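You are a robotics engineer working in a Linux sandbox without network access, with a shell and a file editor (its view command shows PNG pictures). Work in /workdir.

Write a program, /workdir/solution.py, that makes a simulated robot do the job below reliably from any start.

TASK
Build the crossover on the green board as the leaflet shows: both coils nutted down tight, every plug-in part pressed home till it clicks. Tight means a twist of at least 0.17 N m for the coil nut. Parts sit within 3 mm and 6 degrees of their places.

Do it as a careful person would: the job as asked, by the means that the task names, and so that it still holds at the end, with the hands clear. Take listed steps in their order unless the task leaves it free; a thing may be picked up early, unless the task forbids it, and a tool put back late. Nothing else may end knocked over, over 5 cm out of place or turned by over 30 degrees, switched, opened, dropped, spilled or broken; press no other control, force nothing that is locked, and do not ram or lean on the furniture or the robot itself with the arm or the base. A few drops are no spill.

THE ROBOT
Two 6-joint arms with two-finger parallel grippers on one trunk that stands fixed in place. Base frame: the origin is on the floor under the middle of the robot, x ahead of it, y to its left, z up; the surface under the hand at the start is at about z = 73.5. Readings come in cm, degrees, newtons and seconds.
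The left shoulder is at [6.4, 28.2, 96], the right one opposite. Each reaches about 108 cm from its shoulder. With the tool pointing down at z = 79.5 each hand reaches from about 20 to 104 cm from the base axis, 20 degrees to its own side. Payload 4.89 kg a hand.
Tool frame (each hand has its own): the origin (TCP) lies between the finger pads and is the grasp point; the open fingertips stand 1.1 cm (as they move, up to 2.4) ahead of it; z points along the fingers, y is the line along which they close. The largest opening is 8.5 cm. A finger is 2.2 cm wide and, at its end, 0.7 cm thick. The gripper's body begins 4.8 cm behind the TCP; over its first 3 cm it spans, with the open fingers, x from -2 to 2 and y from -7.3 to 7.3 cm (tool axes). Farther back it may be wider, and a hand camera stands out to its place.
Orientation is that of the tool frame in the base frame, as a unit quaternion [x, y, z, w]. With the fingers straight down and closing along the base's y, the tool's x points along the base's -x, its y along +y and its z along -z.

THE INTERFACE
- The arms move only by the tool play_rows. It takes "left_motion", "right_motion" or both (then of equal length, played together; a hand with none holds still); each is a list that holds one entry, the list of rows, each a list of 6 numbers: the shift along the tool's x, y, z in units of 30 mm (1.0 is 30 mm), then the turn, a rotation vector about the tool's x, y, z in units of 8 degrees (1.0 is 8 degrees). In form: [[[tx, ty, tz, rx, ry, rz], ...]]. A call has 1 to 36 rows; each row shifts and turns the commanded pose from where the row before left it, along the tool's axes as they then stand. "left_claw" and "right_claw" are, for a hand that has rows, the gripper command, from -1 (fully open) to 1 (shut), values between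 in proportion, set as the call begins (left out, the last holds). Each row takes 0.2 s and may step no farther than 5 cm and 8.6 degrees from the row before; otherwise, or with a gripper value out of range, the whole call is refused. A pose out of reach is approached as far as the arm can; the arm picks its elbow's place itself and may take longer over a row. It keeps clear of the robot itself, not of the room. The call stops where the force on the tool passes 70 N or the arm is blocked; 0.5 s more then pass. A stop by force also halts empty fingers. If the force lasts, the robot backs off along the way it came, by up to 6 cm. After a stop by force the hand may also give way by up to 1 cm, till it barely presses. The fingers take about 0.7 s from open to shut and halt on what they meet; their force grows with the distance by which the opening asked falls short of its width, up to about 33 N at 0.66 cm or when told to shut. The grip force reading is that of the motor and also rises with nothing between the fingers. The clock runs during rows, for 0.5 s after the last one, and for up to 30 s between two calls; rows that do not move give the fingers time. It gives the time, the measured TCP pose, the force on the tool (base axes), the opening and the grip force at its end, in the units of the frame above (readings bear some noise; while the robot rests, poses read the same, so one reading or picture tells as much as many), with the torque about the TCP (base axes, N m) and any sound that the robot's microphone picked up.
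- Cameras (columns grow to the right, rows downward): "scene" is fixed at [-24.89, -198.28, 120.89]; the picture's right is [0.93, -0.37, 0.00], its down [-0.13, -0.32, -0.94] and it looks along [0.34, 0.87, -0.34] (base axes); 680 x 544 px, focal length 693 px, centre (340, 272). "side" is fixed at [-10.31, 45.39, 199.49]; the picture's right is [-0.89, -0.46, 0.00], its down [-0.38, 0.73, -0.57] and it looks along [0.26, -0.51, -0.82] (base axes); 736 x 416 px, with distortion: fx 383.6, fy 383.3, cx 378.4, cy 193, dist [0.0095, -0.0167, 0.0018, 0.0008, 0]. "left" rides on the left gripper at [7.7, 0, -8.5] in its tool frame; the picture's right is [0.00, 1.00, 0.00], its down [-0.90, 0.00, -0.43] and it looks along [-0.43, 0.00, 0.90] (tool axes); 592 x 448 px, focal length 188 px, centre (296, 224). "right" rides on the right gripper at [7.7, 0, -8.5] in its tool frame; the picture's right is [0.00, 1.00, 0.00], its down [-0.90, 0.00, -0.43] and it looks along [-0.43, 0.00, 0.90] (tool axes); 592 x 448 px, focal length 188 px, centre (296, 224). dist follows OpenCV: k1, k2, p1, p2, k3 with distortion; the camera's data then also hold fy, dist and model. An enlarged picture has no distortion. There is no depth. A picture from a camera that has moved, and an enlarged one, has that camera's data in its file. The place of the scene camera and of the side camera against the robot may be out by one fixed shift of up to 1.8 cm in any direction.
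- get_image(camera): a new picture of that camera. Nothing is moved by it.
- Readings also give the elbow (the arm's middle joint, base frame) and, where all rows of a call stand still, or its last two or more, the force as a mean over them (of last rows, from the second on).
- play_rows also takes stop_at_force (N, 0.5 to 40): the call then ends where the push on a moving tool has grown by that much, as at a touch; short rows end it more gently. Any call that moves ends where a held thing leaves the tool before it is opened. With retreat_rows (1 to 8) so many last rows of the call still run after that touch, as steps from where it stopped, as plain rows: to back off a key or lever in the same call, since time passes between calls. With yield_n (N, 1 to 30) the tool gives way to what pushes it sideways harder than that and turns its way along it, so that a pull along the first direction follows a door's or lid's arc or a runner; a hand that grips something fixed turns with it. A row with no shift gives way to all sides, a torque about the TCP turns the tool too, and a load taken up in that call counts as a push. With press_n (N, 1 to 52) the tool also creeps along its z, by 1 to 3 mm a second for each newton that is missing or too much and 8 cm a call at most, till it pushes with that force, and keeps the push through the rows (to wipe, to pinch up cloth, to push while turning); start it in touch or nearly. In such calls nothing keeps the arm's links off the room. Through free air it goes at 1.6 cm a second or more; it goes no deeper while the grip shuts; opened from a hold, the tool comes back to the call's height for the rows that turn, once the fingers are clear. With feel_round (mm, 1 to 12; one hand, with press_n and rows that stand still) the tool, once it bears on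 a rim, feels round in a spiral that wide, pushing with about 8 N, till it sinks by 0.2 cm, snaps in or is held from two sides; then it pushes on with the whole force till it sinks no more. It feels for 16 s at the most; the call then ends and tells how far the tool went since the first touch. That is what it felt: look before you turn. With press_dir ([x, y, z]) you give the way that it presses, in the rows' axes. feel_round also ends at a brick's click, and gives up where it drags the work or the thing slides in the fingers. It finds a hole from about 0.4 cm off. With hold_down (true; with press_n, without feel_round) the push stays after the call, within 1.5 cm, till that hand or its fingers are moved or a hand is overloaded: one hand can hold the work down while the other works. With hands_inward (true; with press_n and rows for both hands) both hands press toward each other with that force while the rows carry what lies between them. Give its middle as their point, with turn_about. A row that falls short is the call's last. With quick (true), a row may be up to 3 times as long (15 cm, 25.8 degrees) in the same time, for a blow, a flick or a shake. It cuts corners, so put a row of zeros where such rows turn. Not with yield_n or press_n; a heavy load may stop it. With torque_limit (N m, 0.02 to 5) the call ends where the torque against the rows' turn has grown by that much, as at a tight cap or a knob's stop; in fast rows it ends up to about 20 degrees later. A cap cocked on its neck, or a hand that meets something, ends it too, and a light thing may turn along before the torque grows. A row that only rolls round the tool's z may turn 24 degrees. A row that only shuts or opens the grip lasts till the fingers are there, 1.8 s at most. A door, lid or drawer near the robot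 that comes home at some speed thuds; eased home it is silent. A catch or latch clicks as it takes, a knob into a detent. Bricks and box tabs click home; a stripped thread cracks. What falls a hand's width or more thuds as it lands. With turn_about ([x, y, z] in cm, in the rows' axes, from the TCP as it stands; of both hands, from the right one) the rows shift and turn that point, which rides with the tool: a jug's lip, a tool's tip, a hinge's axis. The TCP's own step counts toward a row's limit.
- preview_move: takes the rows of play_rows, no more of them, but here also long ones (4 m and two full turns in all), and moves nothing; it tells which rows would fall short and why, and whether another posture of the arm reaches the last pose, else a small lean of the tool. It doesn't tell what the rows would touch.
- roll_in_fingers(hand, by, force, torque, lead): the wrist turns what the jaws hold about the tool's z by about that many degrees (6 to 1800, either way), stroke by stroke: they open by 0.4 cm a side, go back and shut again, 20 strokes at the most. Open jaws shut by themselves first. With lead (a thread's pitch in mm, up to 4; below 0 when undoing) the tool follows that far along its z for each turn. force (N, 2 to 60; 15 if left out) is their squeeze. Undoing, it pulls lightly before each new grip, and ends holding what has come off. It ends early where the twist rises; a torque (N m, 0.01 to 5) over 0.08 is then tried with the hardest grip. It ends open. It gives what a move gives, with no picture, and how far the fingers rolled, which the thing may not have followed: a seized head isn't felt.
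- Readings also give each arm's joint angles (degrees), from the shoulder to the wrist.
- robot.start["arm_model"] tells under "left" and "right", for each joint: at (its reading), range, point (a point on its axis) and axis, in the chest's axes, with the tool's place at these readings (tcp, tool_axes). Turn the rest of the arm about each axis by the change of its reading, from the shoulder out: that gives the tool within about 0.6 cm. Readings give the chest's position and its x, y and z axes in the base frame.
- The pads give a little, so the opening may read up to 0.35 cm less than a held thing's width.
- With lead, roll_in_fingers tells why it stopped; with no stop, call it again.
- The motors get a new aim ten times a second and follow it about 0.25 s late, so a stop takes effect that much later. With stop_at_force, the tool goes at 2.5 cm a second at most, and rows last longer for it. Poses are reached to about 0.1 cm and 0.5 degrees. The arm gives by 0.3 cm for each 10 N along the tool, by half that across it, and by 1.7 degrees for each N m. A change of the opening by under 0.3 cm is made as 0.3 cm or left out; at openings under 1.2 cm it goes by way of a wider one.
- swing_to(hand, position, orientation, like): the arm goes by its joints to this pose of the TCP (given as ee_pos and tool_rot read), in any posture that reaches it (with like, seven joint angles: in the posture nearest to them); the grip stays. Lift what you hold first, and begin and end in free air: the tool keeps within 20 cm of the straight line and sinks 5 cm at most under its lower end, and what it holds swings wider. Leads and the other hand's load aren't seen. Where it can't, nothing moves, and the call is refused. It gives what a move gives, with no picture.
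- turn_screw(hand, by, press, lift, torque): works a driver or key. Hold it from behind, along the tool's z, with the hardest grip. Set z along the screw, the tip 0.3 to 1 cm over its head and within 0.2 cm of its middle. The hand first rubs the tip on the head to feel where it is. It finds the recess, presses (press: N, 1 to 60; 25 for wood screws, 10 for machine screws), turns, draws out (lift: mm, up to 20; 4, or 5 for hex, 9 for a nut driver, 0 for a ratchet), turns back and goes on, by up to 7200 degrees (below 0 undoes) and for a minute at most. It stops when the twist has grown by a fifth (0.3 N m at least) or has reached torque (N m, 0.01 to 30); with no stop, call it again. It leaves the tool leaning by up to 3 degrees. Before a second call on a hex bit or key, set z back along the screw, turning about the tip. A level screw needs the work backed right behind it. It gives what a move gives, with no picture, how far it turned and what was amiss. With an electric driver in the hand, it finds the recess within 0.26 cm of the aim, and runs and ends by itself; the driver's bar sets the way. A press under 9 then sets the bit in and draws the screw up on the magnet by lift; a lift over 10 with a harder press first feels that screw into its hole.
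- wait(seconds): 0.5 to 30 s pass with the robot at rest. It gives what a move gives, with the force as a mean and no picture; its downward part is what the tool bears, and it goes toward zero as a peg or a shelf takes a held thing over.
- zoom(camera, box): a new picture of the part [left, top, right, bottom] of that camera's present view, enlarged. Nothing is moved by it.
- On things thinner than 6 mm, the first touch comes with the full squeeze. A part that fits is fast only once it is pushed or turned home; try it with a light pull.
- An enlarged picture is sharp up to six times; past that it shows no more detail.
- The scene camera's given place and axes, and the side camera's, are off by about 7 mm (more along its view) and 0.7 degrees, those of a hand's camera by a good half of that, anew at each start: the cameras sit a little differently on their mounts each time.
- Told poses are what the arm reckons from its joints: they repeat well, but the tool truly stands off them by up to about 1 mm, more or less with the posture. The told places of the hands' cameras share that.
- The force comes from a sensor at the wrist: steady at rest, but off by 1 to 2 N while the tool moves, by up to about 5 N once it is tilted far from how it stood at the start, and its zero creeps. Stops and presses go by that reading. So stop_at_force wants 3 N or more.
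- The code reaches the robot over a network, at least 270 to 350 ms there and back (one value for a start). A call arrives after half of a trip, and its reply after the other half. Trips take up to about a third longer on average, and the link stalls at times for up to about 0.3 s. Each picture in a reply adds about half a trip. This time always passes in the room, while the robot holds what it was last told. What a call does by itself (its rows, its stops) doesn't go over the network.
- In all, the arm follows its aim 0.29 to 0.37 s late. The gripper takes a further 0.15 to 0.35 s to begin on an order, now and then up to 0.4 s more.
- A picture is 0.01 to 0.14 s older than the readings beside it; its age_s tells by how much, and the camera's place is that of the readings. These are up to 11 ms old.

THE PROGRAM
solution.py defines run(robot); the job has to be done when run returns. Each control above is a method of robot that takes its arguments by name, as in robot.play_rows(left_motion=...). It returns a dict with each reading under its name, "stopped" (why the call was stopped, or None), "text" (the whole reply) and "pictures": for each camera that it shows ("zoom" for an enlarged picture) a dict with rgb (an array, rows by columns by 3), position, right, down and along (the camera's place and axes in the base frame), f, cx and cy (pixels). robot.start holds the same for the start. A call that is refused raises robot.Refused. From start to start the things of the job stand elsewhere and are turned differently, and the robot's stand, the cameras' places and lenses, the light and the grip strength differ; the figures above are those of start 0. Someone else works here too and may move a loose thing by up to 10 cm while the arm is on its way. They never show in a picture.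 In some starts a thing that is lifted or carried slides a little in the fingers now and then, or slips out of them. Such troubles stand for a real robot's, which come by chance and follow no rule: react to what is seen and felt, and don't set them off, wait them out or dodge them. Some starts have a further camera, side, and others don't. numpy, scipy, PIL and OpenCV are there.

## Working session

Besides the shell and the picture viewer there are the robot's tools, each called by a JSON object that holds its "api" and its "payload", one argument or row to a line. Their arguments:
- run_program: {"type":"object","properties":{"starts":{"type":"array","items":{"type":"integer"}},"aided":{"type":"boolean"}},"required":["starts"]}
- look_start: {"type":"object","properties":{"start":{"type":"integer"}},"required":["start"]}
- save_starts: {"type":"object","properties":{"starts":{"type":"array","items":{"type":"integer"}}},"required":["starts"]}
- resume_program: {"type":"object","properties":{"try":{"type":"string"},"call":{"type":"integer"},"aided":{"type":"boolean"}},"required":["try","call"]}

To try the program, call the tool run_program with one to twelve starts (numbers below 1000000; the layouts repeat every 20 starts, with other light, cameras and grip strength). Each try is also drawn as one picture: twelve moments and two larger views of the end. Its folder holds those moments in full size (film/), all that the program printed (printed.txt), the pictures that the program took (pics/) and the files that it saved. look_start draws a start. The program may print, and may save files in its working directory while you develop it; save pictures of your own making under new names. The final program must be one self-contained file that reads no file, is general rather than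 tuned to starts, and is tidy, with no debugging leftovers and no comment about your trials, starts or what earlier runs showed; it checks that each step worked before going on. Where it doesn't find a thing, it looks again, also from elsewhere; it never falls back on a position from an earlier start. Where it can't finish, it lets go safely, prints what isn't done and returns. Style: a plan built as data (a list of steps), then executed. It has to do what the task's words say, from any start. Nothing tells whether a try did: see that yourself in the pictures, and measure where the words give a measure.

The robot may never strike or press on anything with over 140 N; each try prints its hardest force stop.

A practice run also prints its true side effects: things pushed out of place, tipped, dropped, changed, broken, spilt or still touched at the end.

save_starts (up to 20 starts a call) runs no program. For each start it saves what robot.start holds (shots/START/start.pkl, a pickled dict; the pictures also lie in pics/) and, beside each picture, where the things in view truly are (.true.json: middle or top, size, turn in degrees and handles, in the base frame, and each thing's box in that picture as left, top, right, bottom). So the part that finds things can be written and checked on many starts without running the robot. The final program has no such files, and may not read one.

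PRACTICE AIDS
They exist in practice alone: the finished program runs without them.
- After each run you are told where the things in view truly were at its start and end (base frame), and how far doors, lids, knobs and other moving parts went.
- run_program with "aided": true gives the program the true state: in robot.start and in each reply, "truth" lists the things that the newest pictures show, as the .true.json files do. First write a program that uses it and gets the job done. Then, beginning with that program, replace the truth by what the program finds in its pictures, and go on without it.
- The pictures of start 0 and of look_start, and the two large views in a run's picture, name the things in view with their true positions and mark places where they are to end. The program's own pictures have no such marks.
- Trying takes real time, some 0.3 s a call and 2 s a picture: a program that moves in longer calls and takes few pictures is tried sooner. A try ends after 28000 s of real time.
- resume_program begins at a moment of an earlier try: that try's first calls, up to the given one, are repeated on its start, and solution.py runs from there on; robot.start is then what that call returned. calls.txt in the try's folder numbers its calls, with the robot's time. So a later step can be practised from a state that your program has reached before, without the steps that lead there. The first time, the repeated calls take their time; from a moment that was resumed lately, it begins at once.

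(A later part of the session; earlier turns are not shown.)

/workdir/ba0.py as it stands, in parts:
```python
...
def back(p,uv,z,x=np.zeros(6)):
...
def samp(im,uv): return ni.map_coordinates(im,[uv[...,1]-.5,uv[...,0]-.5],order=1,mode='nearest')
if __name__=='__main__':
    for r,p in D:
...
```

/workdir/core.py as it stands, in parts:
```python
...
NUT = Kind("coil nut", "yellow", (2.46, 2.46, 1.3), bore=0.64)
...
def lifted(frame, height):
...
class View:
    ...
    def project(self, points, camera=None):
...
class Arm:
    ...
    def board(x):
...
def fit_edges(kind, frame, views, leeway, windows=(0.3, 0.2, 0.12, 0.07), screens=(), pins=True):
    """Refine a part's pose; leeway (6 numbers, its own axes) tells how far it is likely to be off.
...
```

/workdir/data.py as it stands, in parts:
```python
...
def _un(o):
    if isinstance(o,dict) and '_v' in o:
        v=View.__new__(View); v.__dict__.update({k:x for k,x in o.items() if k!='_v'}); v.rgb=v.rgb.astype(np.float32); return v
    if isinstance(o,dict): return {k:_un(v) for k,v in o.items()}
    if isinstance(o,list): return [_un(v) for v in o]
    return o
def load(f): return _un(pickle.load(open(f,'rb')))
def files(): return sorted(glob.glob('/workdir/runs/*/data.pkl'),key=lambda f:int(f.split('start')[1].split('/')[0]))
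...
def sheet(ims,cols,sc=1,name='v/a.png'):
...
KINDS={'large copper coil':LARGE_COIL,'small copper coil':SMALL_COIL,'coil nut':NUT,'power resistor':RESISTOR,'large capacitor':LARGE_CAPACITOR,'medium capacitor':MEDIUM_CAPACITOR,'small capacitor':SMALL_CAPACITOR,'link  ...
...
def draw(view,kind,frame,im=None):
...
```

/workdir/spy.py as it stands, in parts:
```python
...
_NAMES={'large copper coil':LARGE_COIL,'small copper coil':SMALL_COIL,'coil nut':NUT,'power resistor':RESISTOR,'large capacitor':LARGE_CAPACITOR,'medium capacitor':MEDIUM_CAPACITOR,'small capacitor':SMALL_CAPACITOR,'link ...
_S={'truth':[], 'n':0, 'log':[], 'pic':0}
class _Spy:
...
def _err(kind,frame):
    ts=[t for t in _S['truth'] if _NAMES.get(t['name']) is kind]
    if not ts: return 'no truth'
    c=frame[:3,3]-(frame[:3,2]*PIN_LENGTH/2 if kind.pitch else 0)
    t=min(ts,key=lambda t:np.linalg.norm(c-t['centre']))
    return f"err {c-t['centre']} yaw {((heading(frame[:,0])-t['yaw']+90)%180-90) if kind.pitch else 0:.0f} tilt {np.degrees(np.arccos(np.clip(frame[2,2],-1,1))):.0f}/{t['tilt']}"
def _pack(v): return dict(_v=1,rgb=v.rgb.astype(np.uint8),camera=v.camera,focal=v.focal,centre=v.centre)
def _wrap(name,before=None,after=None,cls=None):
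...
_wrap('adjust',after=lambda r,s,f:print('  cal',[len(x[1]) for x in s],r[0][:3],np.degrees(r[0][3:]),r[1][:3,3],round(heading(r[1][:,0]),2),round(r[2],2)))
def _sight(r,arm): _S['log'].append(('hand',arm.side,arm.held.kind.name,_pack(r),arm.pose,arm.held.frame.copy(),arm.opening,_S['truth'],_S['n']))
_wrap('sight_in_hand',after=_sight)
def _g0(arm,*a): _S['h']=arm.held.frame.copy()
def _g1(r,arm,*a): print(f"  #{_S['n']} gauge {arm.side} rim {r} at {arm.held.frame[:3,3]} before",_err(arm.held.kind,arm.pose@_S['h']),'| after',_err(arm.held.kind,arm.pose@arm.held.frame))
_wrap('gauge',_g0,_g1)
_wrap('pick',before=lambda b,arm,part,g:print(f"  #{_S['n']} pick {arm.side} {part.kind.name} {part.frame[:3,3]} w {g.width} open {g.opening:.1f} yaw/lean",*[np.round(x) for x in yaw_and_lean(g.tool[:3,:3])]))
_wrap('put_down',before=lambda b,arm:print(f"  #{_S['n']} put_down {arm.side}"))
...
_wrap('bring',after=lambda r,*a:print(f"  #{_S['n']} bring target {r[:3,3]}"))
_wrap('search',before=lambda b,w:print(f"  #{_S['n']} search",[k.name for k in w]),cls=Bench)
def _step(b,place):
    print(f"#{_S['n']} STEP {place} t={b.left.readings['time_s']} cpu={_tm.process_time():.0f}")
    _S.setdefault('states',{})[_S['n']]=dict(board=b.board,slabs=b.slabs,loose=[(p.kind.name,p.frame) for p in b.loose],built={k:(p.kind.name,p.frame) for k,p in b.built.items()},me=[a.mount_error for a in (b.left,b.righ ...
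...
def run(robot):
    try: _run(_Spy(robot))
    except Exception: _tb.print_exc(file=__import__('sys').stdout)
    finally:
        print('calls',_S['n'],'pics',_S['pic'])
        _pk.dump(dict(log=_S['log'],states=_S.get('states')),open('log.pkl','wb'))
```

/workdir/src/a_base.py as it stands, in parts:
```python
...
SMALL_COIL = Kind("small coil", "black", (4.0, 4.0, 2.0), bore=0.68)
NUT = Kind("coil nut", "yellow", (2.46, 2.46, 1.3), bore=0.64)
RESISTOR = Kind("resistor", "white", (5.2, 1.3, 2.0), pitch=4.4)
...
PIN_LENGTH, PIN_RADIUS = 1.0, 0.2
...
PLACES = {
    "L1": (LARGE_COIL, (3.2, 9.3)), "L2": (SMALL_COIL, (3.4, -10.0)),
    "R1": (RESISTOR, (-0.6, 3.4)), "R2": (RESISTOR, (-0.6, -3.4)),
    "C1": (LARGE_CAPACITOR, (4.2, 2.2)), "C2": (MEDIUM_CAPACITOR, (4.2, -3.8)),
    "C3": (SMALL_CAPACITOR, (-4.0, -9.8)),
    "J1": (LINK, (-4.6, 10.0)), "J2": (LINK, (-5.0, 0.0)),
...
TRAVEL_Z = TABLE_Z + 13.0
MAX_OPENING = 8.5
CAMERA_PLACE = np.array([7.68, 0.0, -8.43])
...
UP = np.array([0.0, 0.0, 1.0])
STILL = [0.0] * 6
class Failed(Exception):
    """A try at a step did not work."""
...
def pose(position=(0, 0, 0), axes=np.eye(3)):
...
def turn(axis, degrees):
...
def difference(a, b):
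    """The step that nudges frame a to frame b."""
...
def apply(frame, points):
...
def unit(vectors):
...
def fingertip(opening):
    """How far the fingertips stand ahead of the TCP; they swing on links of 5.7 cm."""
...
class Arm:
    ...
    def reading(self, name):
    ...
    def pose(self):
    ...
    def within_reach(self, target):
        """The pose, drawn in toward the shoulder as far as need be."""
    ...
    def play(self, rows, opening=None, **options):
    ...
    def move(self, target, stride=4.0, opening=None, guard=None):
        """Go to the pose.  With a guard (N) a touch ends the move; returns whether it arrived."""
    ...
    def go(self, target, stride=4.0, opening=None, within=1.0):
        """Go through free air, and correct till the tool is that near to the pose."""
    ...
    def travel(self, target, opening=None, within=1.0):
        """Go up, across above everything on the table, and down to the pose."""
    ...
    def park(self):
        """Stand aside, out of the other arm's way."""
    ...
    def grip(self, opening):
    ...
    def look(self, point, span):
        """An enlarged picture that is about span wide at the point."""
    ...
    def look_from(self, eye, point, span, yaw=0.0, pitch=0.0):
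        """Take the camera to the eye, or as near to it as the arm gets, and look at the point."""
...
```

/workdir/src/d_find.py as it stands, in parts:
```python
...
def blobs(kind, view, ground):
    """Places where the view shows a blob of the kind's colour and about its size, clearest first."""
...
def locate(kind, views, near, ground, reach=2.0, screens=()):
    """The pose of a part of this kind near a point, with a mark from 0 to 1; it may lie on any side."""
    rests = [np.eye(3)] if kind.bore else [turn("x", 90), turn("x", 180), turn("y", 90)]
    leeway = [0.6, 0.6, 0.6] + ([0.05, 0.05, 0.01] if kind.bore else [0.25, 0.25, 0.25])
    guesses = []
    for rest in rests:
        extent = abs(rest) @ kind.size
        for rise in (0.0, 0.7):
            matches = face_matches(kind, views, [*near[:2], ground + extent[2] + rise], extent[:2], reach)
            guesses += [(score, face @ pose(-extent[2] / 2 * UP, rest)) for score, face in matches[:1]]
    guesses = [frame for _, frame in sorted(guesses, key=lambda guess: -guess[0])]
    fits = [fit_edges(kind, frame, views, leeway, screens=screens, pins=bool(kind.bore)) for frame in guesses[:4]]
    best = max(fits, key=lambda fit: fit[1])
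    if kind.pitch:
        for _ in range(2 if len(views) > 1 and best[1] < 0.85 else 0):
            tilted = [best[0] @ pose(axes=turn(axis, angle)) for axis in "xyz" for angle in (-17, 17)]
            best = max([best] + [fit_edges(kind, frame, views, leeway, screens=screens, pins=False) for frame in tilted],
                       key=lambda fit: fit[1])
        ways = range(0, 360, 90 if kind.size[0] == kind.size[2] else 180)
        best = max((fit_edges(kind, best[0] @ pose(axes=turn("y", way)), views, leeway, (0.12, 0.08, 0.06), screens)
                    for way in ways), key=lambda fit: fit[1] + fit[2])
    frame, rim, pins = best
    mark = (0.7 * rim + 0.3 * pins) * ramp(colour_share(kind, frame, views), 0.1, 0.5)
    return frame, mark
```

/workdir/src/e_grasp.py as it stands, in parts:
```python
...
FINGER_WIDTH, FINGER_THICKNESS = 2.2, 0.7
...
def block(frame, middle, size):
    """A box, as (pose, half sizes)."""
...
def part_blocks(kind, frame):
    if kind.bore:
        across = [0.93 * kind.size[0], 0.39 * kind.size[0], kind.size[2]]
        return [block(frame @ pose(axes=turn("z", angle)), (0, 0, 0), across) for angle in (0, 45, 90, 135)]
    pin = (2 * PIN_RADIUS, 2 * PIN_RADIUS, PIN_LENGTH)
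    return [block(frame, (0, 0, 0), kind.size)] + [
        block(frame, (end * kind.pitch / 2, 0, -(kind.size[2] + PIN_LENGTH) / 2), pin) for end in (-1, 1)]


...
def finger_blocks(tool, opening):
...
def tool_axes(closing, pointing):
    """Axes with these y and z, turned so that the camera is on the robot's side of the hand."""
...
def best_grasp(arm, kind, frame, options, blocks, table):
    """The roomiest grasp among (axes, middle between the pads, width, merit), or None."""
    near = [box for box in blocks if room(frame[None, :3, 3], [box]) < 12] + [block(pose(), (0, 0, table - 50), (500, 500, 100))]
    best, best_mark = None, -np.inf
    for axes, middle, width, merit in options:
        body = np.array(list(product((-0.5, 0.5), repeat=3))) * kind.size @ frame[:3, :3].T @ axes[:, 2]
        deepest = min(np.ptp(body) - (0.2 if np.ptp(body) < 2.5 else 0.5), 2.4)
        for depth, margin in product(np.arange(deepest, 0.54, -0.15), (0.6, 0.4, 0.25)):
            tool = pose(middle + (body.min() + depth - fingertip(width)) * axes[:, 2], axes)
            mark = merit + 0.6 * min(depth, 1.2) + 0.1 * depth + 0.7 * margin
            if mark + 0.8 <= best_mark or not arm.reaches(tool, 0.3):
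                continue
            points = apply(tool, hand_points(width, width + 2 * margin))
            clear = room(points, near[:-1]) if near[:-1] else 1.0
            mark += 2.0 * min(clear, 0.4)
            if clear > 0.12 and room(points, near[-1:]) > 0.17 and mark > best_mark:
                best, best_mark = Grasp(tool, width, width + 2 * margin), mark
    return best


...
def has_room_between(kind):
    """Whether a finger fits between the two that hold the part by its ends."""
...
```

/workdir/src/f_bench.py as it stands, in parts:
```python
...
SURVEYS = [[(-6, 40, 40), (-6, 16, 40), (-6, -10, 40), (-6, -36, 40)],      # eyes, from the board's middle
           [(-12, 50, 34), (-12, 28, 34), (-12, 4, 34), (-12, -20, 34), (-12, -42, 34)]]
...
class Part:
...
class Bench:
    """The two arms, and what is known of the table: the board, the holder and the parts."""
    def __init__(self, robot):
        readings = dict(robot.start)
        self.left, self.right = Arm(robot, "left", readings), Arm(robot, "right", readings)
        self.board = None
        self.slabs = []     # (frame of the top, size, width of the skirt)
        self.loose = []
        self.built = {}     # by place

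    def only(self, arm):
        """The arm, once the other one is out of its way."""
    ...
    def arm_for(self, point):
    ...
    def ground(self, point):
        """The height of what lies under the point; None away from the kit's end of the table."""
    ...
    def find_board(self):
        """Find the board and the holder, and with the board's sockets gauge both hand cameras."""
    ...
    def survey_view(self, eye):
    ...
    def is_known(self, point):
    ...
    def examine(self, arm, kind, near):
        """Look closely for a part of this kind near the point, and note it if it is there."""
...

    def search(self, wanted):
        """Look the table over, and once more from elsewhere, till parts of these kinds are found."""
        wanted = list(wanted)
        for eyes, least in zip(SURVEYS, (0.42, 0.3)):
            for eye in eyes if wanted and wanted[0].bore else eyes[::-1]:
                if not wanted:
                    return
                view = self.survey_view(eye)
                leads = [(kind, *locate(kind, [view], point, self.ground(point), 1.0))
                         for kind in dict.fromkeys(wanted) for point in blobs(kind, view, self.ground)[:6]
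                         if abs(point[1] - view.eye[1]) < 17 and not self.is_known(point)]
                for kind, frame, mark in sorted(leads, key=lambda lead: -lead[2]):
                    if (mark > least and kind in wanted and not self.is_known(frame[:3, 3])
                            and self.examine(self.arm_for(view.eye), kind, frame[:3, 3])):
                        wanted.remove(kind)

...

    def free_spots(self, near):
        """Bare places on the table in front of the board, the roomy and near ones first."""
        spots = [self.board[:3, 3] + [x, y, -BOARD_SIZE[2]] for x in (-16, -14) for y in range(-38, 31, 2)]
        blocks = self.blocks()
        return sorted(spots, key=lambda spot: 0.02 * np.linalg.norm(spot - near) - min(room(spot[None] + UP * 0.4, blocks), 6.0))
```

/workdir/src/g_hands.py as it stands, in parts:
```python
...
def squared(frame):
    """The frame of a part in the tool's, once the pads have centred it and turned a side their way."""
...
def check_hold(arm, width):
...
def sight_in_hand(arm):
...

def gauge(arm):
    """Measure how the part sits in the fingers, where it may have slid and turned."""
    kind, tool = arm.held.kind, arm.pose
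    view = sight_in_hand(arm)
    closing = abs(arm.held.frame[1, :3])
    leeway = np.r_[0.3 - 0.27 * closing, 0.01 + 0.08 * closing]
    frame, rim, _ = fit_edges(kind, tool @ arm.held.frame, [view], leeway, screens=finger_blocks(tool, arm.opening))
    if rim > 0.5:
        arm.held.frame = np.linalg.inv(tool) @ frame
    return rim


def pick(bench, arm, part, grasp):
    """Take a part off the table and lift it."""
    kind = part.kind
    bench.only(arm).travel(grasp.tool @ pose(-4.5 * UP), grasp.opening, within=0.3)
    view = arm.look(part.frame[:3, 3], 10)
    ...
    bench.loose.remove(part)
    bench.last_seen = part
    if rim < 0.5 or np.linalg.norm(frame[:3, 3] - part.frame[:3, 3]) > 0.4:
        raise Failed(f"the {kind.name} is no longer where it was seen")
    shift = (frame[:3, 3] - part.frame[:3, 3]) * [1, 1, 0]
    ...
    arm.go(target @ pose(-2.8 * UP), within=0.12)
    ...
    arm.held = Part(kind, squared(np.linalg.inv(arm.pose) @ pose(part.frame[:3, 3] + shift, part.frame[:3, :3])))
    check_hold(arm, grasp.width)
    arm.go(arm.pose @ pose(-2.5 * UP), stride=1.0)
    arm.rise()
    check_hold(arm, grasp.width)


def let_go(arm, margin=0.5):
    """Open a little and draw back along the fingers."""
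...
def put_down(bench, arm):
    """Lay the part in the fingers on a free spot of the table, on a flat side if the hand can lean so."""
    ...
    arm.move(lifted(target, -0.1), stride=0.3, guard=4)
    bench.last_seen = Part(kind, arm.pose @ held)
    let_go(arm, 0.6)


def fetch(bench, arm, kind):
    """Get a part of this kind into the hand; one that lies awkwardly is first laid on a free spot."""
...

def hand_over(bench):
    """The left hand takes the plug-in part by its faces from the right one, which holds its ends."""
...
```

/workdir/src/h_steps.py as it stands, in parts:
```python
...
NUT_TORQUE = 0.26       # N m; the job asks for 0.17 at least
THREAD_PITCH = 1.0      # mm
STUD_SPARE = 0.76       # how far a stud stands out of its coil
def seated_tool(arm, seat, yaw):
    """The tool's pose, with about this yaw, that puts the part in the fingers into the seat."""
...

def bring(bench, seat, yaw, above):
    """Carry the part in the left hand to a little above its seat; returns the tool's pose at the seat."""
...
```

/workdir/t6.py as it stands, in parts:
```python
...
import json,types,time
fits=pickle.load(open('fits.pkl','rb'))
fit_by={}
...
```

```bash
cd /workdir && cut -c1-260 runs/009_start0/printed.txt | head -50; wc -l solution.py core.py; ls runs/009_start0
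```

```text
  cal [14, 14, 14, 13, 12, 12, 13, 14] [0.14 0.32 0.95] [ 0.5  -0.02  0.28] [62.47  6.99 74.98] 0.06 0.5
  cal [14, 13, 14, 12, 12, 12, 12, 14] [-0.09 -0.02  1.41] [-0.15 -0.28  0.12] [62.52  6.98 75.17] 0.08 0.53
  #40 search ['link plug', 'link plug', 'large capacitor', 'medium capacitor', 'small capacitor', 'resistor', 'resistor', 'coil nut', 'coil nut', 'small coil', 'large coil']
  #48 locate link plug [ 47.93 -26.24  74.17] mark 0.85 err [ 0.02 -0.04  0.06] yaw 1 tilt 90/90
  #54 locate medium capacitor [ 46.07 -19.97  74.41] mark 0.87 err [-0.01 -0.02  0.01] yaw 0 tilt 90/90
  #60 locate link plug [ 61.23 -35.27  74.14] mark 0.85 err [ 0.06 -0.01  0.03] yaw 0 tilt 89/90
  #66 locate resistor [ 67.22 -34.7   74.14] mark 0.88 err [ 0.05 -0.02  0.04] yaw -0 tilt 90/90
  #72 locate resistor [ 77.61 -34.82  74.02] mark 0.29 err [ 9.63 -0.51 -0.21] yaw -52 tilt 75/90
  #80 locate large capacitor [71.51 -8.96 74.96] mark 0.88 err [0.05 0.01 0.07] yaw 0 tilt 90/90
  #86 locate resistor [47.88  0.4  74.19] mark 0.90 err [-0.   -0.    0.08] yaw -0 tilt 89/90
  #92 locate small capacitor [ 46.99 -11.42  74.29] mark 0.88 err [ 0.06 -0.    0.09] yaw 0 tilt 90/90
  #101 locate coil nut [55.11 25.76 74.06] mark 0.85 err [-0.09 -0.04 -0.04] yaw 0 tilt 0/0
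  #107 locate small coil [66.94 31.46 74.37] mark 0.95 err [-0.06 -0.04 -0.13] yaw 0 tilt 1/0
  #115 locate large coil [46.93 43.92 74.8 ] mark 0.89 err [-0.07 -0.08 -0.1 ] yaw 0 tilt 1/0
  #127 locate coil nut [44.59  9.52 74.03] mark 0.83 err [-0.01  0.02 -0.07] yaw 0 tilt 2/0
#127 STEP L1 t=233.7 cpu=41
  #127 pick left large coil [46.93 43.92 74.8 ] w 5.4 open 6.6 yaw/lean 0.0 [-1. -0.  0.]
  #138 gauge left rim 0.7781244646087041 at [ 0.07 -0.01  1.18] before err [-0.1   0.02 -0.11] yaw 0 tilt 0/1 | after err [-0.07  0.02 -0.17] yaw 0 tilt 1/1
  #141 bring target [65.75 16.3  77.56]
   #142 play_rows left {'stop_at_force': 5} [65.76, 16.31, 77.51] F [-0.6, 0.2, -1.9] w 5.4 ['stopped in row 19 (left hand): the force on the tool changed by as muc']
#144 STEP L2 t=266.9 cpu=41
  #144 pick left small coil [66.94 31.46 74.37] w 4.0 open 5.2 yaw/lean 0.0 [-1. -0.  0.]
  #156 gauge left rim 0.7827955307763945 at [ 0.03 -0.01  1.59] before err [ 0.05  0.03 -0.21] yaw 0 tilt 0/1 | after err [ 0.02  0.03 -0.21] yaw 0 tilt 1/1
  #160 bring target [65.9  -3.   77.58]
   #161 play_rows left {'stop_at_force': 5} [65.94, -2.99, 77.56] F [-0.2, 0.1, 0.1] w 4.01 ['stopped in row 16 (left hand): the force on the tool changed by as muc']
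#163 STEP L1 t=301.6 cpu=42
  #163 pick left coil nut [55.11 25.76 74.06] w 2.46 open 3.7 yaw/lean -0.0 [-0.  0.  0.]
  #175 gauge left rim 0.7098170567772888 at [-0.23  0.    2.33] before err [-0.03 -0.07 -0.19] yaw 0 tilt 0/0 | after err [ 0.28 -0.06 -0.58] yaw 0 tilt 4/0
  #177 bring target [65.59 16.29 80.77]
   #178 play_rows left {'stop_at_force': 4} [65.62, 16.3, 81.18] F [-0.9, -0.1, 0.2] w 2.33 ['stopped in row 8 (left hand): the force on the tool changed by as much']
   #179 roll_in_fingers left {'by': 720, 'force': 20, 'torque': 0.26, 'lead': 1.0} [65.82, 16.32, 81.17] F [-0.8, -0.3, 0.1] w 3.53 ['fingers rolled: 720.0', 'strokes: 6']
   #181 roll_in_fingers left {'by': 720, 'force': 20, 'torque': 0.26, 'lead': 1.0} [65.76, 16.28, 80.82] F [-0.4, -0.1, 0.1] w 3.53 ['fingers rolled: 720.0', 'strokes: 6']
   #184 roll_in_fingers left {'by': 720, 'force': 20, 'torque': 0.26, 'lead': 1.0} [65.8, 16.29, 80.64] F [-0.7, 0.1, 0.4] w 3.53 ['fingers rolled: 720.0', 'strokes: 6']
   #188 roll_in_fingers left {'by': 720, 'force': 20, 'torque': 0.26, 'lead': 1.0} [65.79, 16.29, 80.53] F [-0.9, -0.1, -0.1] w 3.53 ['fingers rolled: 182.0', 'strokes: 4', 'stopped: the twist at the wrist rose to the torque asked for']
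#189 STEP L2 t=518.2 cpu=42
  #189 pick left coil nut [44.59  9.52 74.03] w 2.46 open 3.7 yaw/lean 0.0 [-0. -2.  0.]
  #193 pick FAILED: the coil nut is no longer where it was seen
  #193 nut_coil FAILED: the coil nut is no longer where it was seen
Traceback (most recent call last):
  File "solution.py", line 1211, in run
    try: _run(_Spy(robot))
         ~~~~^^^^^^^^^^^^^
  File "solution.py", line 1143, in run
    action(bench, place)
    ~~~~~~^^^^^^^^^^^^^^
  File "solution.py", line 1179, in g
    try: r=f(*a,**k)
           ~^^^^^^^^
  File "solution.py", line 1096, in nut_coil
    fetch(bench, arm, NUT)
calls.txt
film
film.png
log.pkl
pics
printed.txt
solution.py
```

View /workdir/runs/009_start0/film.png

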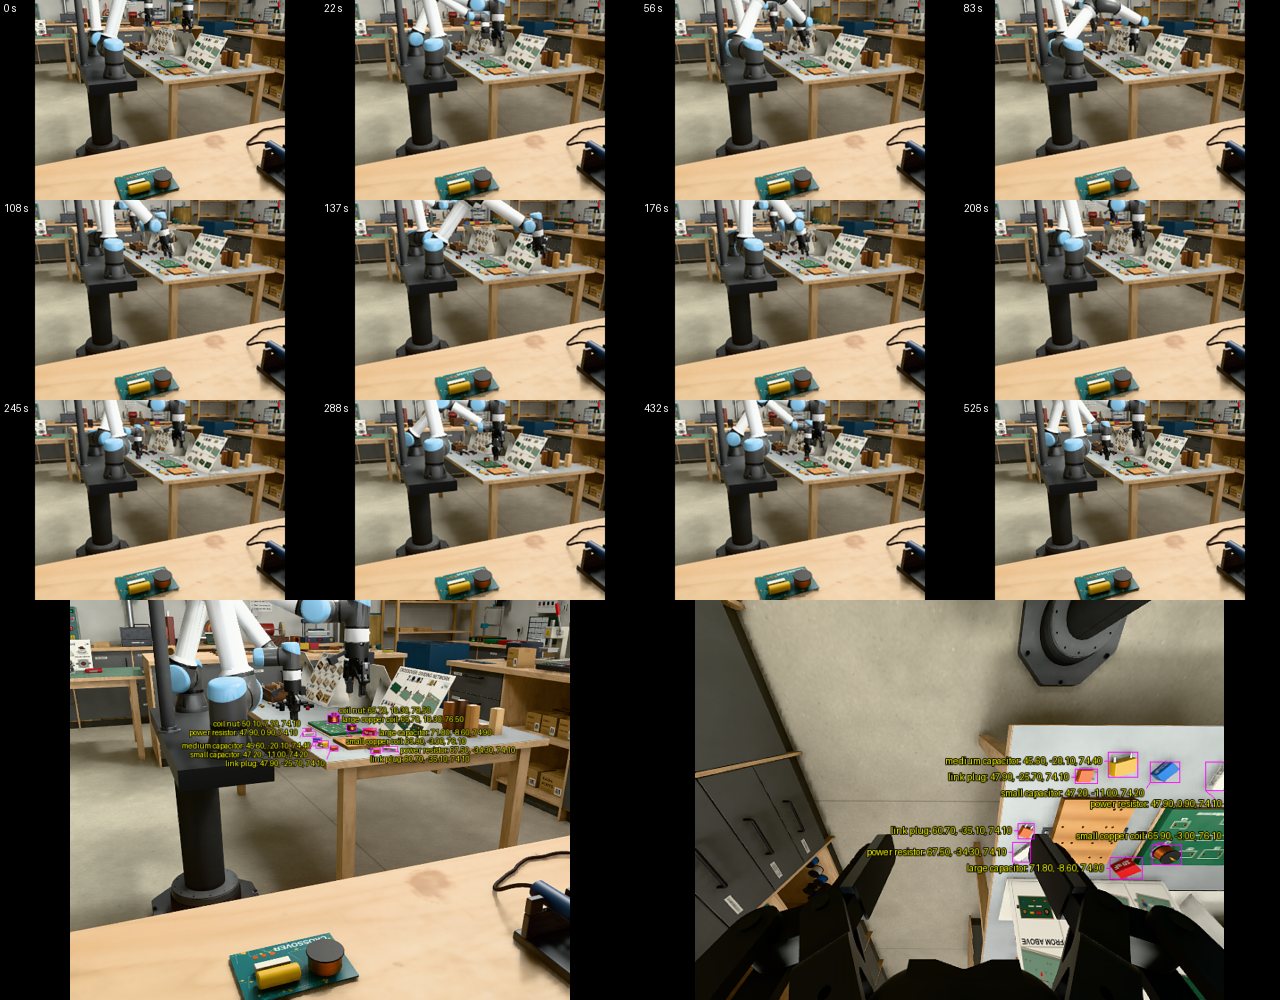

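```bash
cd /workdir && nproc && ls -l --time-style=full-iso runs/009_start0/pics/*.png | awk '{print $7,$9}' | sed 's/\.[0-9]* / /; s/runs.*pics.//' | awk 'NR%4==1' | tr '\n' ';'; echo; cat > hand.py <<'E'
from data import *
import sys
from data import _un
BY={k.name:k for k in KINDS.values()}
def logs(run): return _un(pickle.load(open(f'runs/{run}/log.pkl','rb')))
if __name__=='__main__':
    ims=[]
    for run in sys.argv[1:]:
      for e in logs(run)['log']:
        if e[0]=='hand':
            _,side,kn,v,tool,held,op,truth,n=e
            im=draw(v,BY[kn],tool@held); cv2.putText(im,f'{n} {side}',(5,25),0,.8,(255,0,0),2); ims.append(im)
    sheet(ims,3,.75)
E
python3 hand.py 009_start0
```

```text
2
00:00:00 000_left.png;00:00:00 004_zoom.png;00:00:00 014_zoom.png;00:00:00 024_zoom.png;00:00:00 036_zoom.png;00:00:00 046_zoom.png;00:00:00 056_zoom.png;00:00:00 065_zoom.png;00:00:00 074_zoom.png;00:00:00 084_zoom.png;00:00:00 093_zoom.png;00:00:00 103_zoom.png;00:00:00 112_zoom.png;00:00:00 123_zoom.png;00:00:00 132_zoom.png;00:00:00 141_zoom.png;00:00:00 150_zoom.png;00:00:00 176_zoom.png;00:00:00 228_zoom.png;Traceback (most recent call last):
  File "/workdir/hand.py", line 12, in <module>
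    im=draw(v,BY[kn],tool@held); cv2.putText(im,f'{n} {side}',(5,25),0,.8,(255,0,0),2); ims.append(im)
  File "/workdir/data.py", line 25, in draw
    im=view.rgb.copy() if im is None else im
       ^^^^^^^^
AttributeError: 'dict' object has no attribute 'rgb'
```

View /workdir/v/a.png

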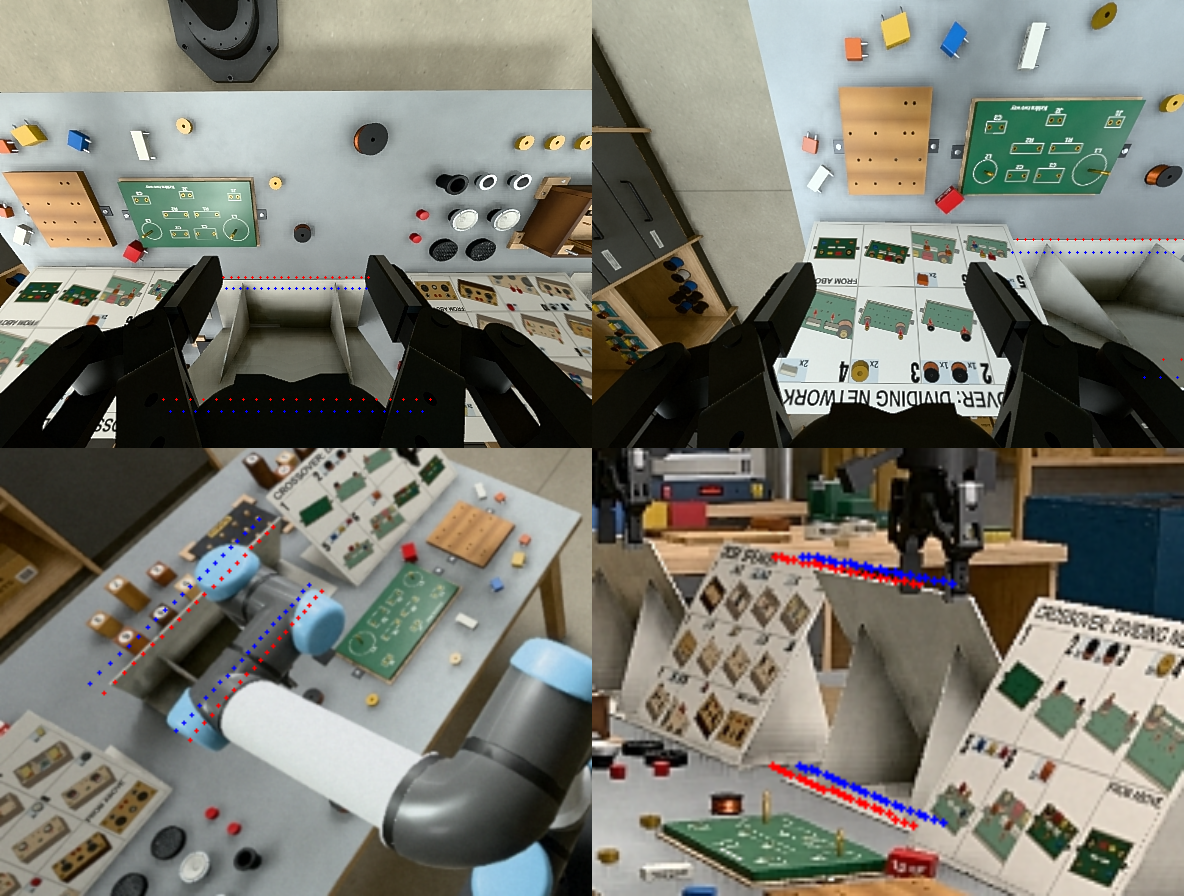

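```bash
cd /workdir && sed -i 's/if isinstance(o,list): return/if isinstance(o,(list,tuple)): return/' data.py && python3 hand.py 009_start0; tail -3 runs/009_start0/calls.txt; wc -l runs/009_start0/calls.txt; sed -n 125,165p runs/009_start0/calls.txt | tr '\n' ';'
```

```text
191 522.0 s play_rows
192 523.7 s play_rows
193 524.2 s zoom
193 runs/009_start0/calls.txt
125 231.7 s zoom;126 233.7 s play_rows;127 234.1 s zoom;128 236.9 s play_rows;129 238.6 s play_rows;130 238.9 s zoom;131 240.5 s play_rows;132 242.9 s play_rows;133 245.2 s play_rows;134 247.0 s play_rows;135 249.0 s play_rows;136 252.0 s play_rows;137 253.7 s play_rows;138 254.1 s zoom;139 255.9 s play_rows;140 257.3 s play_rows;141 258.7 s play_rows;142 263.4 s play_rows;143 264.9 s play_rows;144 266.9 s play_rows;145 268.6 s play_rows;146 270.7 s play_rows;147 272.4 s play_rows;148 272.8 s zoom;149 274.4 s play_rows;150 276.8 s play_rows;151 279.0 s play_rows;152 280.8 s play_rows;153 282.9 s play_rows;154 285.8 s play_rows;155 287.6 s play_rows;156 287.9 s zoom;157 289.8 s play_rows;158 291.2 s play_rows;159 292.6 s play_rows;160 294.0 s play_rows;161 298.1 s play_rows;162 299.7 s play_rows;163 301.6 s play_rows;164 303.4 s play_rows;165 306.2 s play_rows;
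```

View /workdir/v/a.png

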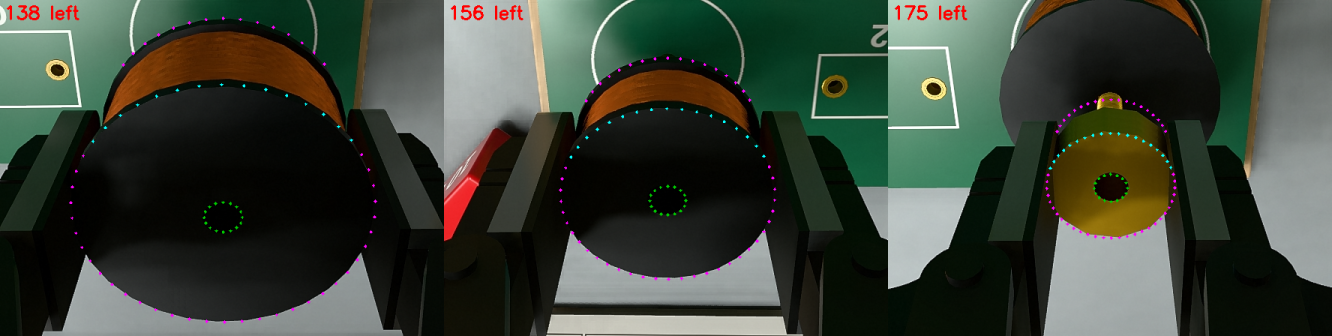

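```bash
cd /workdir && cat > t7.py <<'E'
from hand import *
import dataclasses
fits=pickle.load(open('fits.pkl','rb'))
np.set_printoptions(precision=3,suppress=True,linewidth=170)
C=[(fits[(num(f),i)],c[2],c[0]) for f in files() for i,c in enumerate(load(f)['close']) if c[0]['name']=='coil nut']
for D in (2.3,2.34,2.38,2.42,2.46):
    print(D,[round(float(np.mean([fit_edges(dataclasses.replace(NUT,size=(D,D,H)),F,vs,[.6,.6,.6,.05,.05,.01])[1] for F,vs,t in C])),3) for H in (1.1,1.2,1.3,1.4)])
e=[e for e in logs('009_start0')['log'] if e[0]=='hand'][2]
sheet([e[3].rgb[100:340,180:420]],1,3)
E
python3 t7.py
```

```text
2.3 [0.533, 0.59, 0.615, 0.602]
2.34 [0.681, 0.713, 0.686, 0.635]
2.38 [0.815, 0.78, 0.721, 0.682]
2.42 [0.845, 0.771, 0.745, 0.74]
2.46 [0.779, 0.756, 0.756, 0.745]
```

View /workdir/v/a.png

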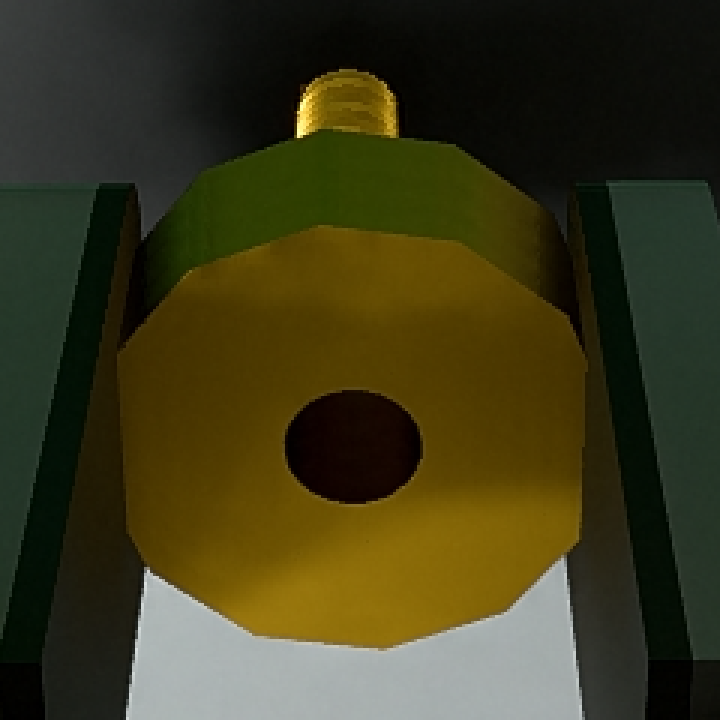

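```bash
cd /workdir && cat > t7.py <<'E'
from hand import *
import dataclasses
fits=pickle.load(open('fits.pkl','rb'))
np.set_printoptions(precision=3,suppress=True,linewidth=170)
C=[(fits[(num(f),i)],c[2],d['board']['left'][2,3]-1.6) for f in files() for d in [load(f)] for i,c in enumerate(d['close']) if c[0]['name']=='coil nut']
for D in (2.38,2.41,2.44):
  for H in (.8,.9,1.0,1.1):
    r=[fit_edges(dataclasses.replace(NUT,size=(D,D,H)),lifted(F,(1.3-H)/2),vs,[.6,.6,.6,.05,.05,.01]) for F,vs,t in C]
    print(D,H,round(np.mean([x[1] for x in r]),3),round(np.mean([x[2] for x in r]),3),'top',np.mean([x[0][2,3]+H/2-c[2] for x,c in zip(r,C)]).round(3))
d=load(files()[0]); ims=[]
for f in files()[:4]:
  d=load(f)
  for c in d['close']:
    if c[0]['name']=='coil nut':
        v=c[2][0]; u=v.project(np.array(c[0]['centre'])).astype(int); ims.append(v.rgb[u[1]-90:u[1]+90,u[0]-90:u[0]+90])
sheet(ims,4,1.6)
E
python3 t7.py
```

```text
2.38 0.8 0.616 0.879 top 1.354
2.38 0.9 0.689 0.889 top 1.346
2.38 1.0 0.778 0.891 top 1.347
2.38 1.1 0.815 0.848 top 1.373
2.41 0.8 0.725 0.921 top 1.32
2.41 0.9 0.819 0.926 top 1.314
2.41 1.0 0.871 0.911 top 1.334
2.41 1.1 0.849 0.88 top 1.356
2.44 0.8 0.828 0.931 top 1.289
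2.44 0.9 0.896 0.935 top 1.297
2.44 1.0 0.891 0.925 top 1.319
2.44 1.1 0.816 0.923 top 1.321
```

View /workdir/v/a.png

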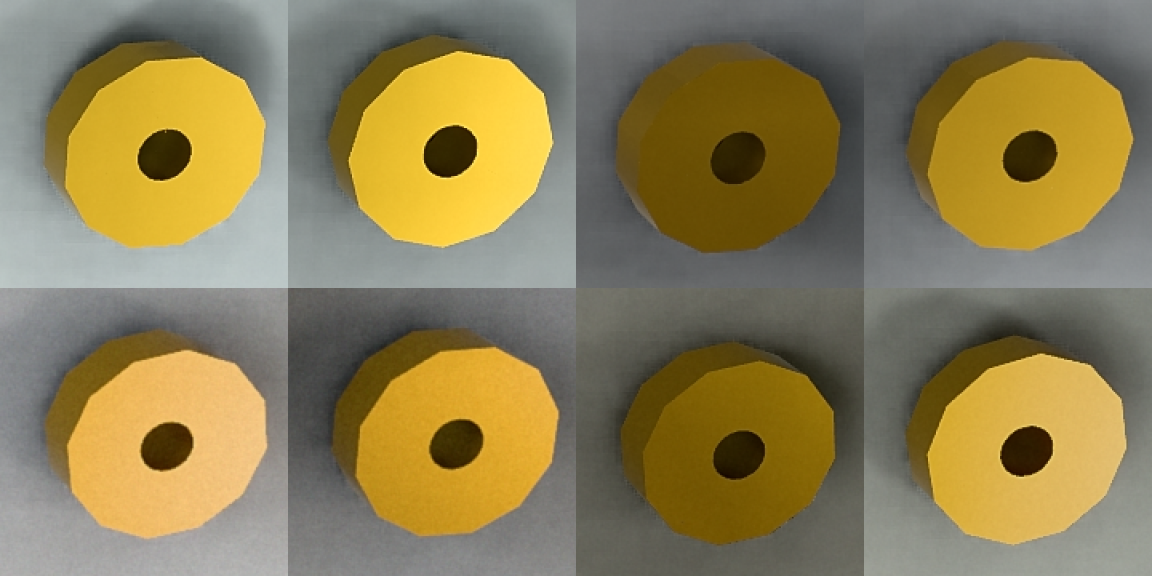

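```bash
cd /workdir && python3 - <<'E'
def sub(f,a,b):
    s=open(f).read(); assert s.count(a)==1,(f,a,s.count(a)); open(f,'w').write(s.replace(a,b))
sub('src/a_base.py','''along z
''','''along z
    collar: float = 0.0  # the height of a narrower foot under the body
''')
sub('src/a_base.py','(2.46, 2.46, 1.3), bore=0.64','(2.43, 2.43, 0.9), bore=0.64, collar=0.4')
sub('src/d_find.py','ground + extent[2] + rise]','ground + kind.collar + extent[2] + rise]')
sub('src/e_grasp.py','''        across = [0.93 * kind.size[0], 0.39 * kind.size[0], kind.size[2]]
        return [block(frame @ pose(axes=turn("z", angle)), (0, 0, 0), across) for angle in (0, 45, 90, 135)]''','''        across = [0.93 * kind.size[0], 0.39 * kind.size[0], kind.size[2] + kind.collar]
        return [block(frame @ pose(axes=turn("z", angle)), -kind.collar / 2 * UP, across) for angle in (0, 45, 90, 135)]''')
sub('src/e_grasp.py','min(np.ptp(body) - (0.2 if np.ptp(body) < 2.5 else 0.5), 2.4)','min(np.ptp(body) + kind.collar - 0.25, 2.4)')
sub('src/f_bench.py','''        self.built = {}     # by place
''','''        self.built = {}     # by place
        self.missed = {}    # by kind: where a part was last, before it left the fingers or was gone
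''')
s=open('src/f_bench.py').read()
a=s.index("    def search("); b=s.index("    def free_spots")
s=s[:a]+'''    def search(self, wanted, first=None):
        """Look the table over, and once more from elsewhere, till parts of these kinds are found."""
        wanted = list(wanted)
        rounds = [(eyes if wanted[0].bore else eyes[::-1], least) for eyes, least in zip(SURVEYS, (0.42, 0.3))]
        if first is not None:
            x, y, _ = first - self.board[:3, 3]
            rounds.insert(0, ([(np.clip(x - 5, -18, -2), y, 34)], 0.42))
        for eye, least in [(eye, least) for eyes, least in rounds for eye in eyes]:
            view = self.survey_view(eye)
            leads = [(kind, *locate(kind, [view], point, self.ground(point), 1.0))
                     for kind in dict.fromkeys(wanted) for point in blobs(kind, view, self.ground)[:6]
                     if abs(point[1] - view.eye[1]) < 17 and not self.is_known(point)]
            for kind, frame, mark in sorted(leads, key=lambda lead: -lead[2]):
                if (mark > least and kind in wanted and not self.is_known(frame[:3, 3])
                        and self.examine(self.arm_for(view.eye), kind, frame[:3, 3])):
                    wanted.remove(kind)
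            if not wanted:
                return

    def find(self, kind):
        """A loose part of this kind."""
        if kind in self.missed or not any(part.kind is kind for part in self.loose):
            self.search([kind], self.missed.pop(kind, None))
        parts = [part for part in self.loose if part.kind is kind]
        if not parts:
            raise Failed(f"no {kind.name} was found")
        return parts[-1]

'''+s[b:]
open('src/f_bench.py','w').write(s)

s=open('src/g_hands.py').read()
a=s.index("def gauge("); b=s.index("def pick(")
s=s[:a]+'''def fit_in_hand(arm, views):
    """The frame, in the tool's, of the part in the fingers, where it may have slid and turned."""
    kind, tool = arm.held.kind, arm.pose
    closing = abs(arm.held.frame[1, :3])
    leeway = np.r_[0.3 - 0.27 * closing, 0.01 + 0.08 * closing]
    frame, rim, _ = fit_edges(kind, tool @ arm.held.frame, views, leeway, screens=finger_blocks(tool, arm.opening))
    return np.linalg.inv(tool) @ frame, rim


def sits_as_before(arm, view):
    """Whether the hand's own camera shows the part where it is thought to be in the fingers."""
    frame, rim = fit_in_hand(arm, [view])
    shift = frame[:3, 3] - arm.held.frame[:3, 3]
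    aside = np.cross(shift, unit(frame[:3, 3] - CAMERA_PLACE))
    return rim > 0.6 and np.linalg.norm(aside) < 0.15 and np.linalg.norm(difference(arm.held.frame, frame)[3:]) < 0.09


def gauge(arm, views):
    frame, rim = fit_in_hand(arm, views)
    if rim < 0.45:
        raise Failed(f"the {arm.held.kind.name} was not made out in the fingers")
    arm.held.frame = frame


'''+s[b:]
s=s.replace("    bench.last_seen = part\n","    bench.missed[kind] = part.frame[:3, 3]\n")
s=s.replace("    check_hold(arm, grasp.width)\n    arm.go(arm.pose @ pose(-2.5 * UP), stride=1.0)","    check_hold(arm, grasp.width)\n    del bench.missed[kind]\n    arm.go(arm.pose @ pose(-2.5 * UP), stride=1.0)")
s=s.replace("    bench.last_seen = Part(kind, arm.pose @ held)\n","    bench.missed[kind] = apply(arm.pose, held[:3, 3])\n")
a=s.index("def hand_over(")
s=s[:a]+'''def taking_pose(giver):
    """Where the other tool takes the part by its faces, and how deep its fingers then reach."""
    kind, part = giver.held.kind, giver.pose @ giver.held.frame
    width, height = kind.size[1:]
    free = height / 2 - np.linalg.inv(giver.held.frame)[2, 3] - FINGER_WIDTH / 2
    depth = min(height - 0.6, 1.5) if has_room_between(kind) else min(free - 0.2, 1.5)
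    return pose(apply(part, (height / 2 - depth + fingertip(width)) * UP), tool_axes(part[:3, 1], -part[:3, 2])), depth


def hand_over(bench):
    """The left hand takes the plug-in part by its faces from the right one, which holds its ends."""
    giver, taker = bench.right, bench.left
    kind = giver.held.kind
    spot = np.array([bench.board[0, 3] - 10, bench.board[1, 3] - 8, bench.table + 11])
    tools = [pose(spot, turn("x", -45) @ turn("z", way)) @ np.linalg.inv(giver.held.frame) for way in (0, 180)]
    bench.only(giver).travel(max(tools, key=lambda tool: tool[1, 2]), within=0.3)
    taker.travel(taking_pose(giver)[0] @ pose(-5.0 * UP), kind.size[1] + 3.0, within=0.3)
    gauge(giver, [sight_in_hand(giver), taker.look(apply(giver.pose, giver.held.frame[:3, 3]), 10)])
    target, depth = taking_pose(giver)
    if depth < 0.6:
        raise Failed(f"too little of the {kind.name} stands out of the right fingers")
    taker.go(target @ pose(-(depth + 0.8) * UP), opening=kind.size[1] + 1.2, within=0.1)
    if not taker.move(target, stride=0.4, guard=4) and np.linalg.norm(difference(taker.pose, target)[:3]) > 0.3:
        raise Failed(f"the left fingers met something on their way to the {kind.name}")
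    taker.grip(0)
    check_hold(taker, kind.size[1])
    taker.held = Part(kind, squared(np.linalg.inv(taker.pose) @ giver.pose @ giver.held.frame))
    let_go(giver)
    giver.go(giver.pose @ pose(-5.0 * UP))
    check_hold(taker, kind.size[1])


def recover(bench):
    """After a failed try: note a part that has left the fingers, and draw the hands back."""
    for arm in (bench.left, bench.right):
        if arm.held:
            arm.grip(0)
            if arm.opening < 0.6:
                bench.missed[arm.held.kind] = arm.pose[:3, 3]
                arm.held = None
        elif arm.reading("grasp_force") > 5:
            arm.grip(min(arm.opening + 1.0, MAX_OPENING))
    for arm in sorted((bench.left, bench.right), key=lambda arm: arm.held is not None):
        if arm.pose[2, 3] < TRAVEL_Z + 5:
            arm.move(arm.within_reach(arm.pose @ pose(-4.0 * UP)), stride=1.0)
'''
open('src/g_hands.py','w').write(s)

s=open('src/h_steps.py').read()
a=s.index("def bring(")
s=s[:a]+'''def bring(bench, seat, yaw, above, doubt):
    """Carry the part in the left hand to a little above its seat; returns the tool's pose at the seat."""
    arm = bench.only(bench.left)
    arm.travel(lifted(seated_tool(arm, seat, yaw), above + 1.5), within=0.3)
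    view = sight_in_hand(arm)
    if doubt or not sits_as_before(arm, view):
        part = apply(arm.pose, arm.held.frame[:3, 3])
        gauge(arm, [view, bench.right.look_from(part + [-17, -20, 18], part, 12, yaw=50, pitch=-25)])
        bench.right.park()
    target = seated_tool(arm, seat, yaw)
    arm.go(lifted(target, above + 0.4), stride=0.5, within=0.08)
    return target


def set_coil(bench, place):
    kind, arm = PLACES[place][0], bench.left
    again = arm.held is not None
    if not again:
        fetch(bench, arm, kind)
    seat = bench.seat(place, kind.size[2] / 2)
    target = bring(bench, seat, 0, kind.size[2] + STUD_SPARE, again)
    arm.move(lifted(target, -0.4), stride=0.25, guard=5)
    if arm.pose[2, 3] > target[2, 3] + 0.5:
        raise Failed(f"the {kind.name} did not go onto its stud")
    let_go(arm)
    bench.built[place] = Part(kind, seat)


def nut_coil(bench, place):
    kind, arm = PLACES[place][0], bench.left
    again = arm.held is not None
    if not again:
        fetch(bench, arm, NUT)
    seat = bench.seat(place, kind.size[2] + NUT.collar + NUT.size[2] / 2)
    target = bring(bench, seat, 0, STUD_SPARE, again)
    arm.move(target, stride=0.15, guard=4)
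    start = arm.pose
    arm.held = None
    for turns in range(0, 12, 2):
        reply = arm.robot.roll_in_fingers(hand="left", by=720, force=20, torque=NUT_TORQUE, lead=THREAD_PITCH)
        arm.readings.update(reply)
        if reply["stopped"]:
            break
        arm.go(lifted(start, -0.1 * (turns + 2)), within=0.08)
    arm.go(lifted(arm.pose, 4.0), stride=1.5)
    bench.built[place + " nut"] = Part(NUT, seat)


def plug_in(bench, place):
    kind, arm = PLACES[place][0], bench.left
    again = arm.held is not None
    if not again:
        if not bench.right.held:
            fetch(bench, bench.right, kind)
        hand_over(bench)
    seat = bench.seat(place, kind.size[2] / 2)
    target = bring(bench, seat, -90, PIN_LENGTH, again)
    arm.move(lifted(target, -0.1), stride=0.15, guard=5)
    if arm.pose[2, 3] > target[2, 3] + 0.7:
        reply = arm.play([STILL] * 10, press_n=24, feel_round=4)
    else:
        reply = arm.play([STILL] * 8, press_n=24)
    if "snap" not in reply["text"]:
        raise Failed(f"the {kind.name} did not click home")
    let_go(arm)
    bench.built[place] = Part(kind, seat)


PLAN = [
    (set_coil, "L1"), (set_coil, "L2"),
    (nut_coil, "L1"), (nut_coil, "L2"),
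    (plug_in, "R1"), (plug_in, "R2"),
    (plug_in, "C3"), (plug_in, "C2"), (plug_in, "C1"),
    (plug_in, "J1"), (plug_in, "J2"),
]


def carry_out(bench, action, place):
    """Try a step till it works; a part that fails twice running in the hand is laid down and taken anew."""
    for attempt in range(8):
        try:
            for arm in (bench.left, bench.right):
                if arm.held and attempt % 2 == 0:
                    put_down(bench, arm)
            return action(bench, place)
        except Failed as trouble:
            print(f"{place}: {trouble}")
            recover(bench)
    raise Failed("too many tries failed")


def run(robot):
    bench = Bench(robot)
    bench.find_board()
    bench.search([NUT if action is nut_coil else PLACES[place][0] for action, place in PLAN][::-1])
    for action, place in PLAN:
        carry_out(bench, action, place)
    bench.left.park()
'''
open('src/h_steps.py','w').write(s)

s=open('spy.py').read()
a=s.index("def _g0("); b=s.index("_wrap('pick'")
s=s[:a]+'''def _g1(r,arm,views):
    print(f"  #{_S['n']} in hand {arm.side} views {len(views)} rim {r[1]:.2f} at {r[0][:3,3]} before",_err(arm.held.kind,arm.pose@arm.held.frame),'| fit',_err(arm.held.kind,arm.pose@r[0]))
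    _S['log'].append(('hand',arm.side,arm.held.kind.name,[_pack(v) for v in views],arm.pose,arm.held.frame.copy(),arm.opening,_S['truth'],_S['n'],r))
_wrap('fit_in_hand',after=_g1)
'''+s[b:]
a=s.index("def _sight("); b=s.index("def _g1(")
s=s[:a]+s[b:]
s=s.replace("lambda b,w:print","lambda b,w,*a:print").replace("cpu={_tm.process_time():.0f}","cpu={_tm.process_time():.0f} real={_tm.time()-_S['t0']:.0f}").replace("'pic':0}","'pic':0,'t0':_tm.time()}")
s=s.replace("(frame[:3,2]*PIN_LENGTH/2 if kind.pitch else 0)","frame[:3,2]*(PIN_LENGTH if kind.pitch else kind.collar)/2")
s=s.replace("print('calls',_S['n'],'pics',_S['pic'])","print('calls',_S['n'],'pics',_S['pic'],'real',round(_tm.time()-_S['t0']),_tm.strftime('%X',_tm.gmtime(_S['t0'])),_tm.strftime('%X')); print('.'*1500)")
open('spy.py','w').write(s)
E
cat > only_plugs.py <<'E'
PLAN=PLAN[4:]
E
cat spy.py only_plugs.py > x.py; ./mk.sh x.py && python3 -c "import solution"
```

```text
(no output)
```

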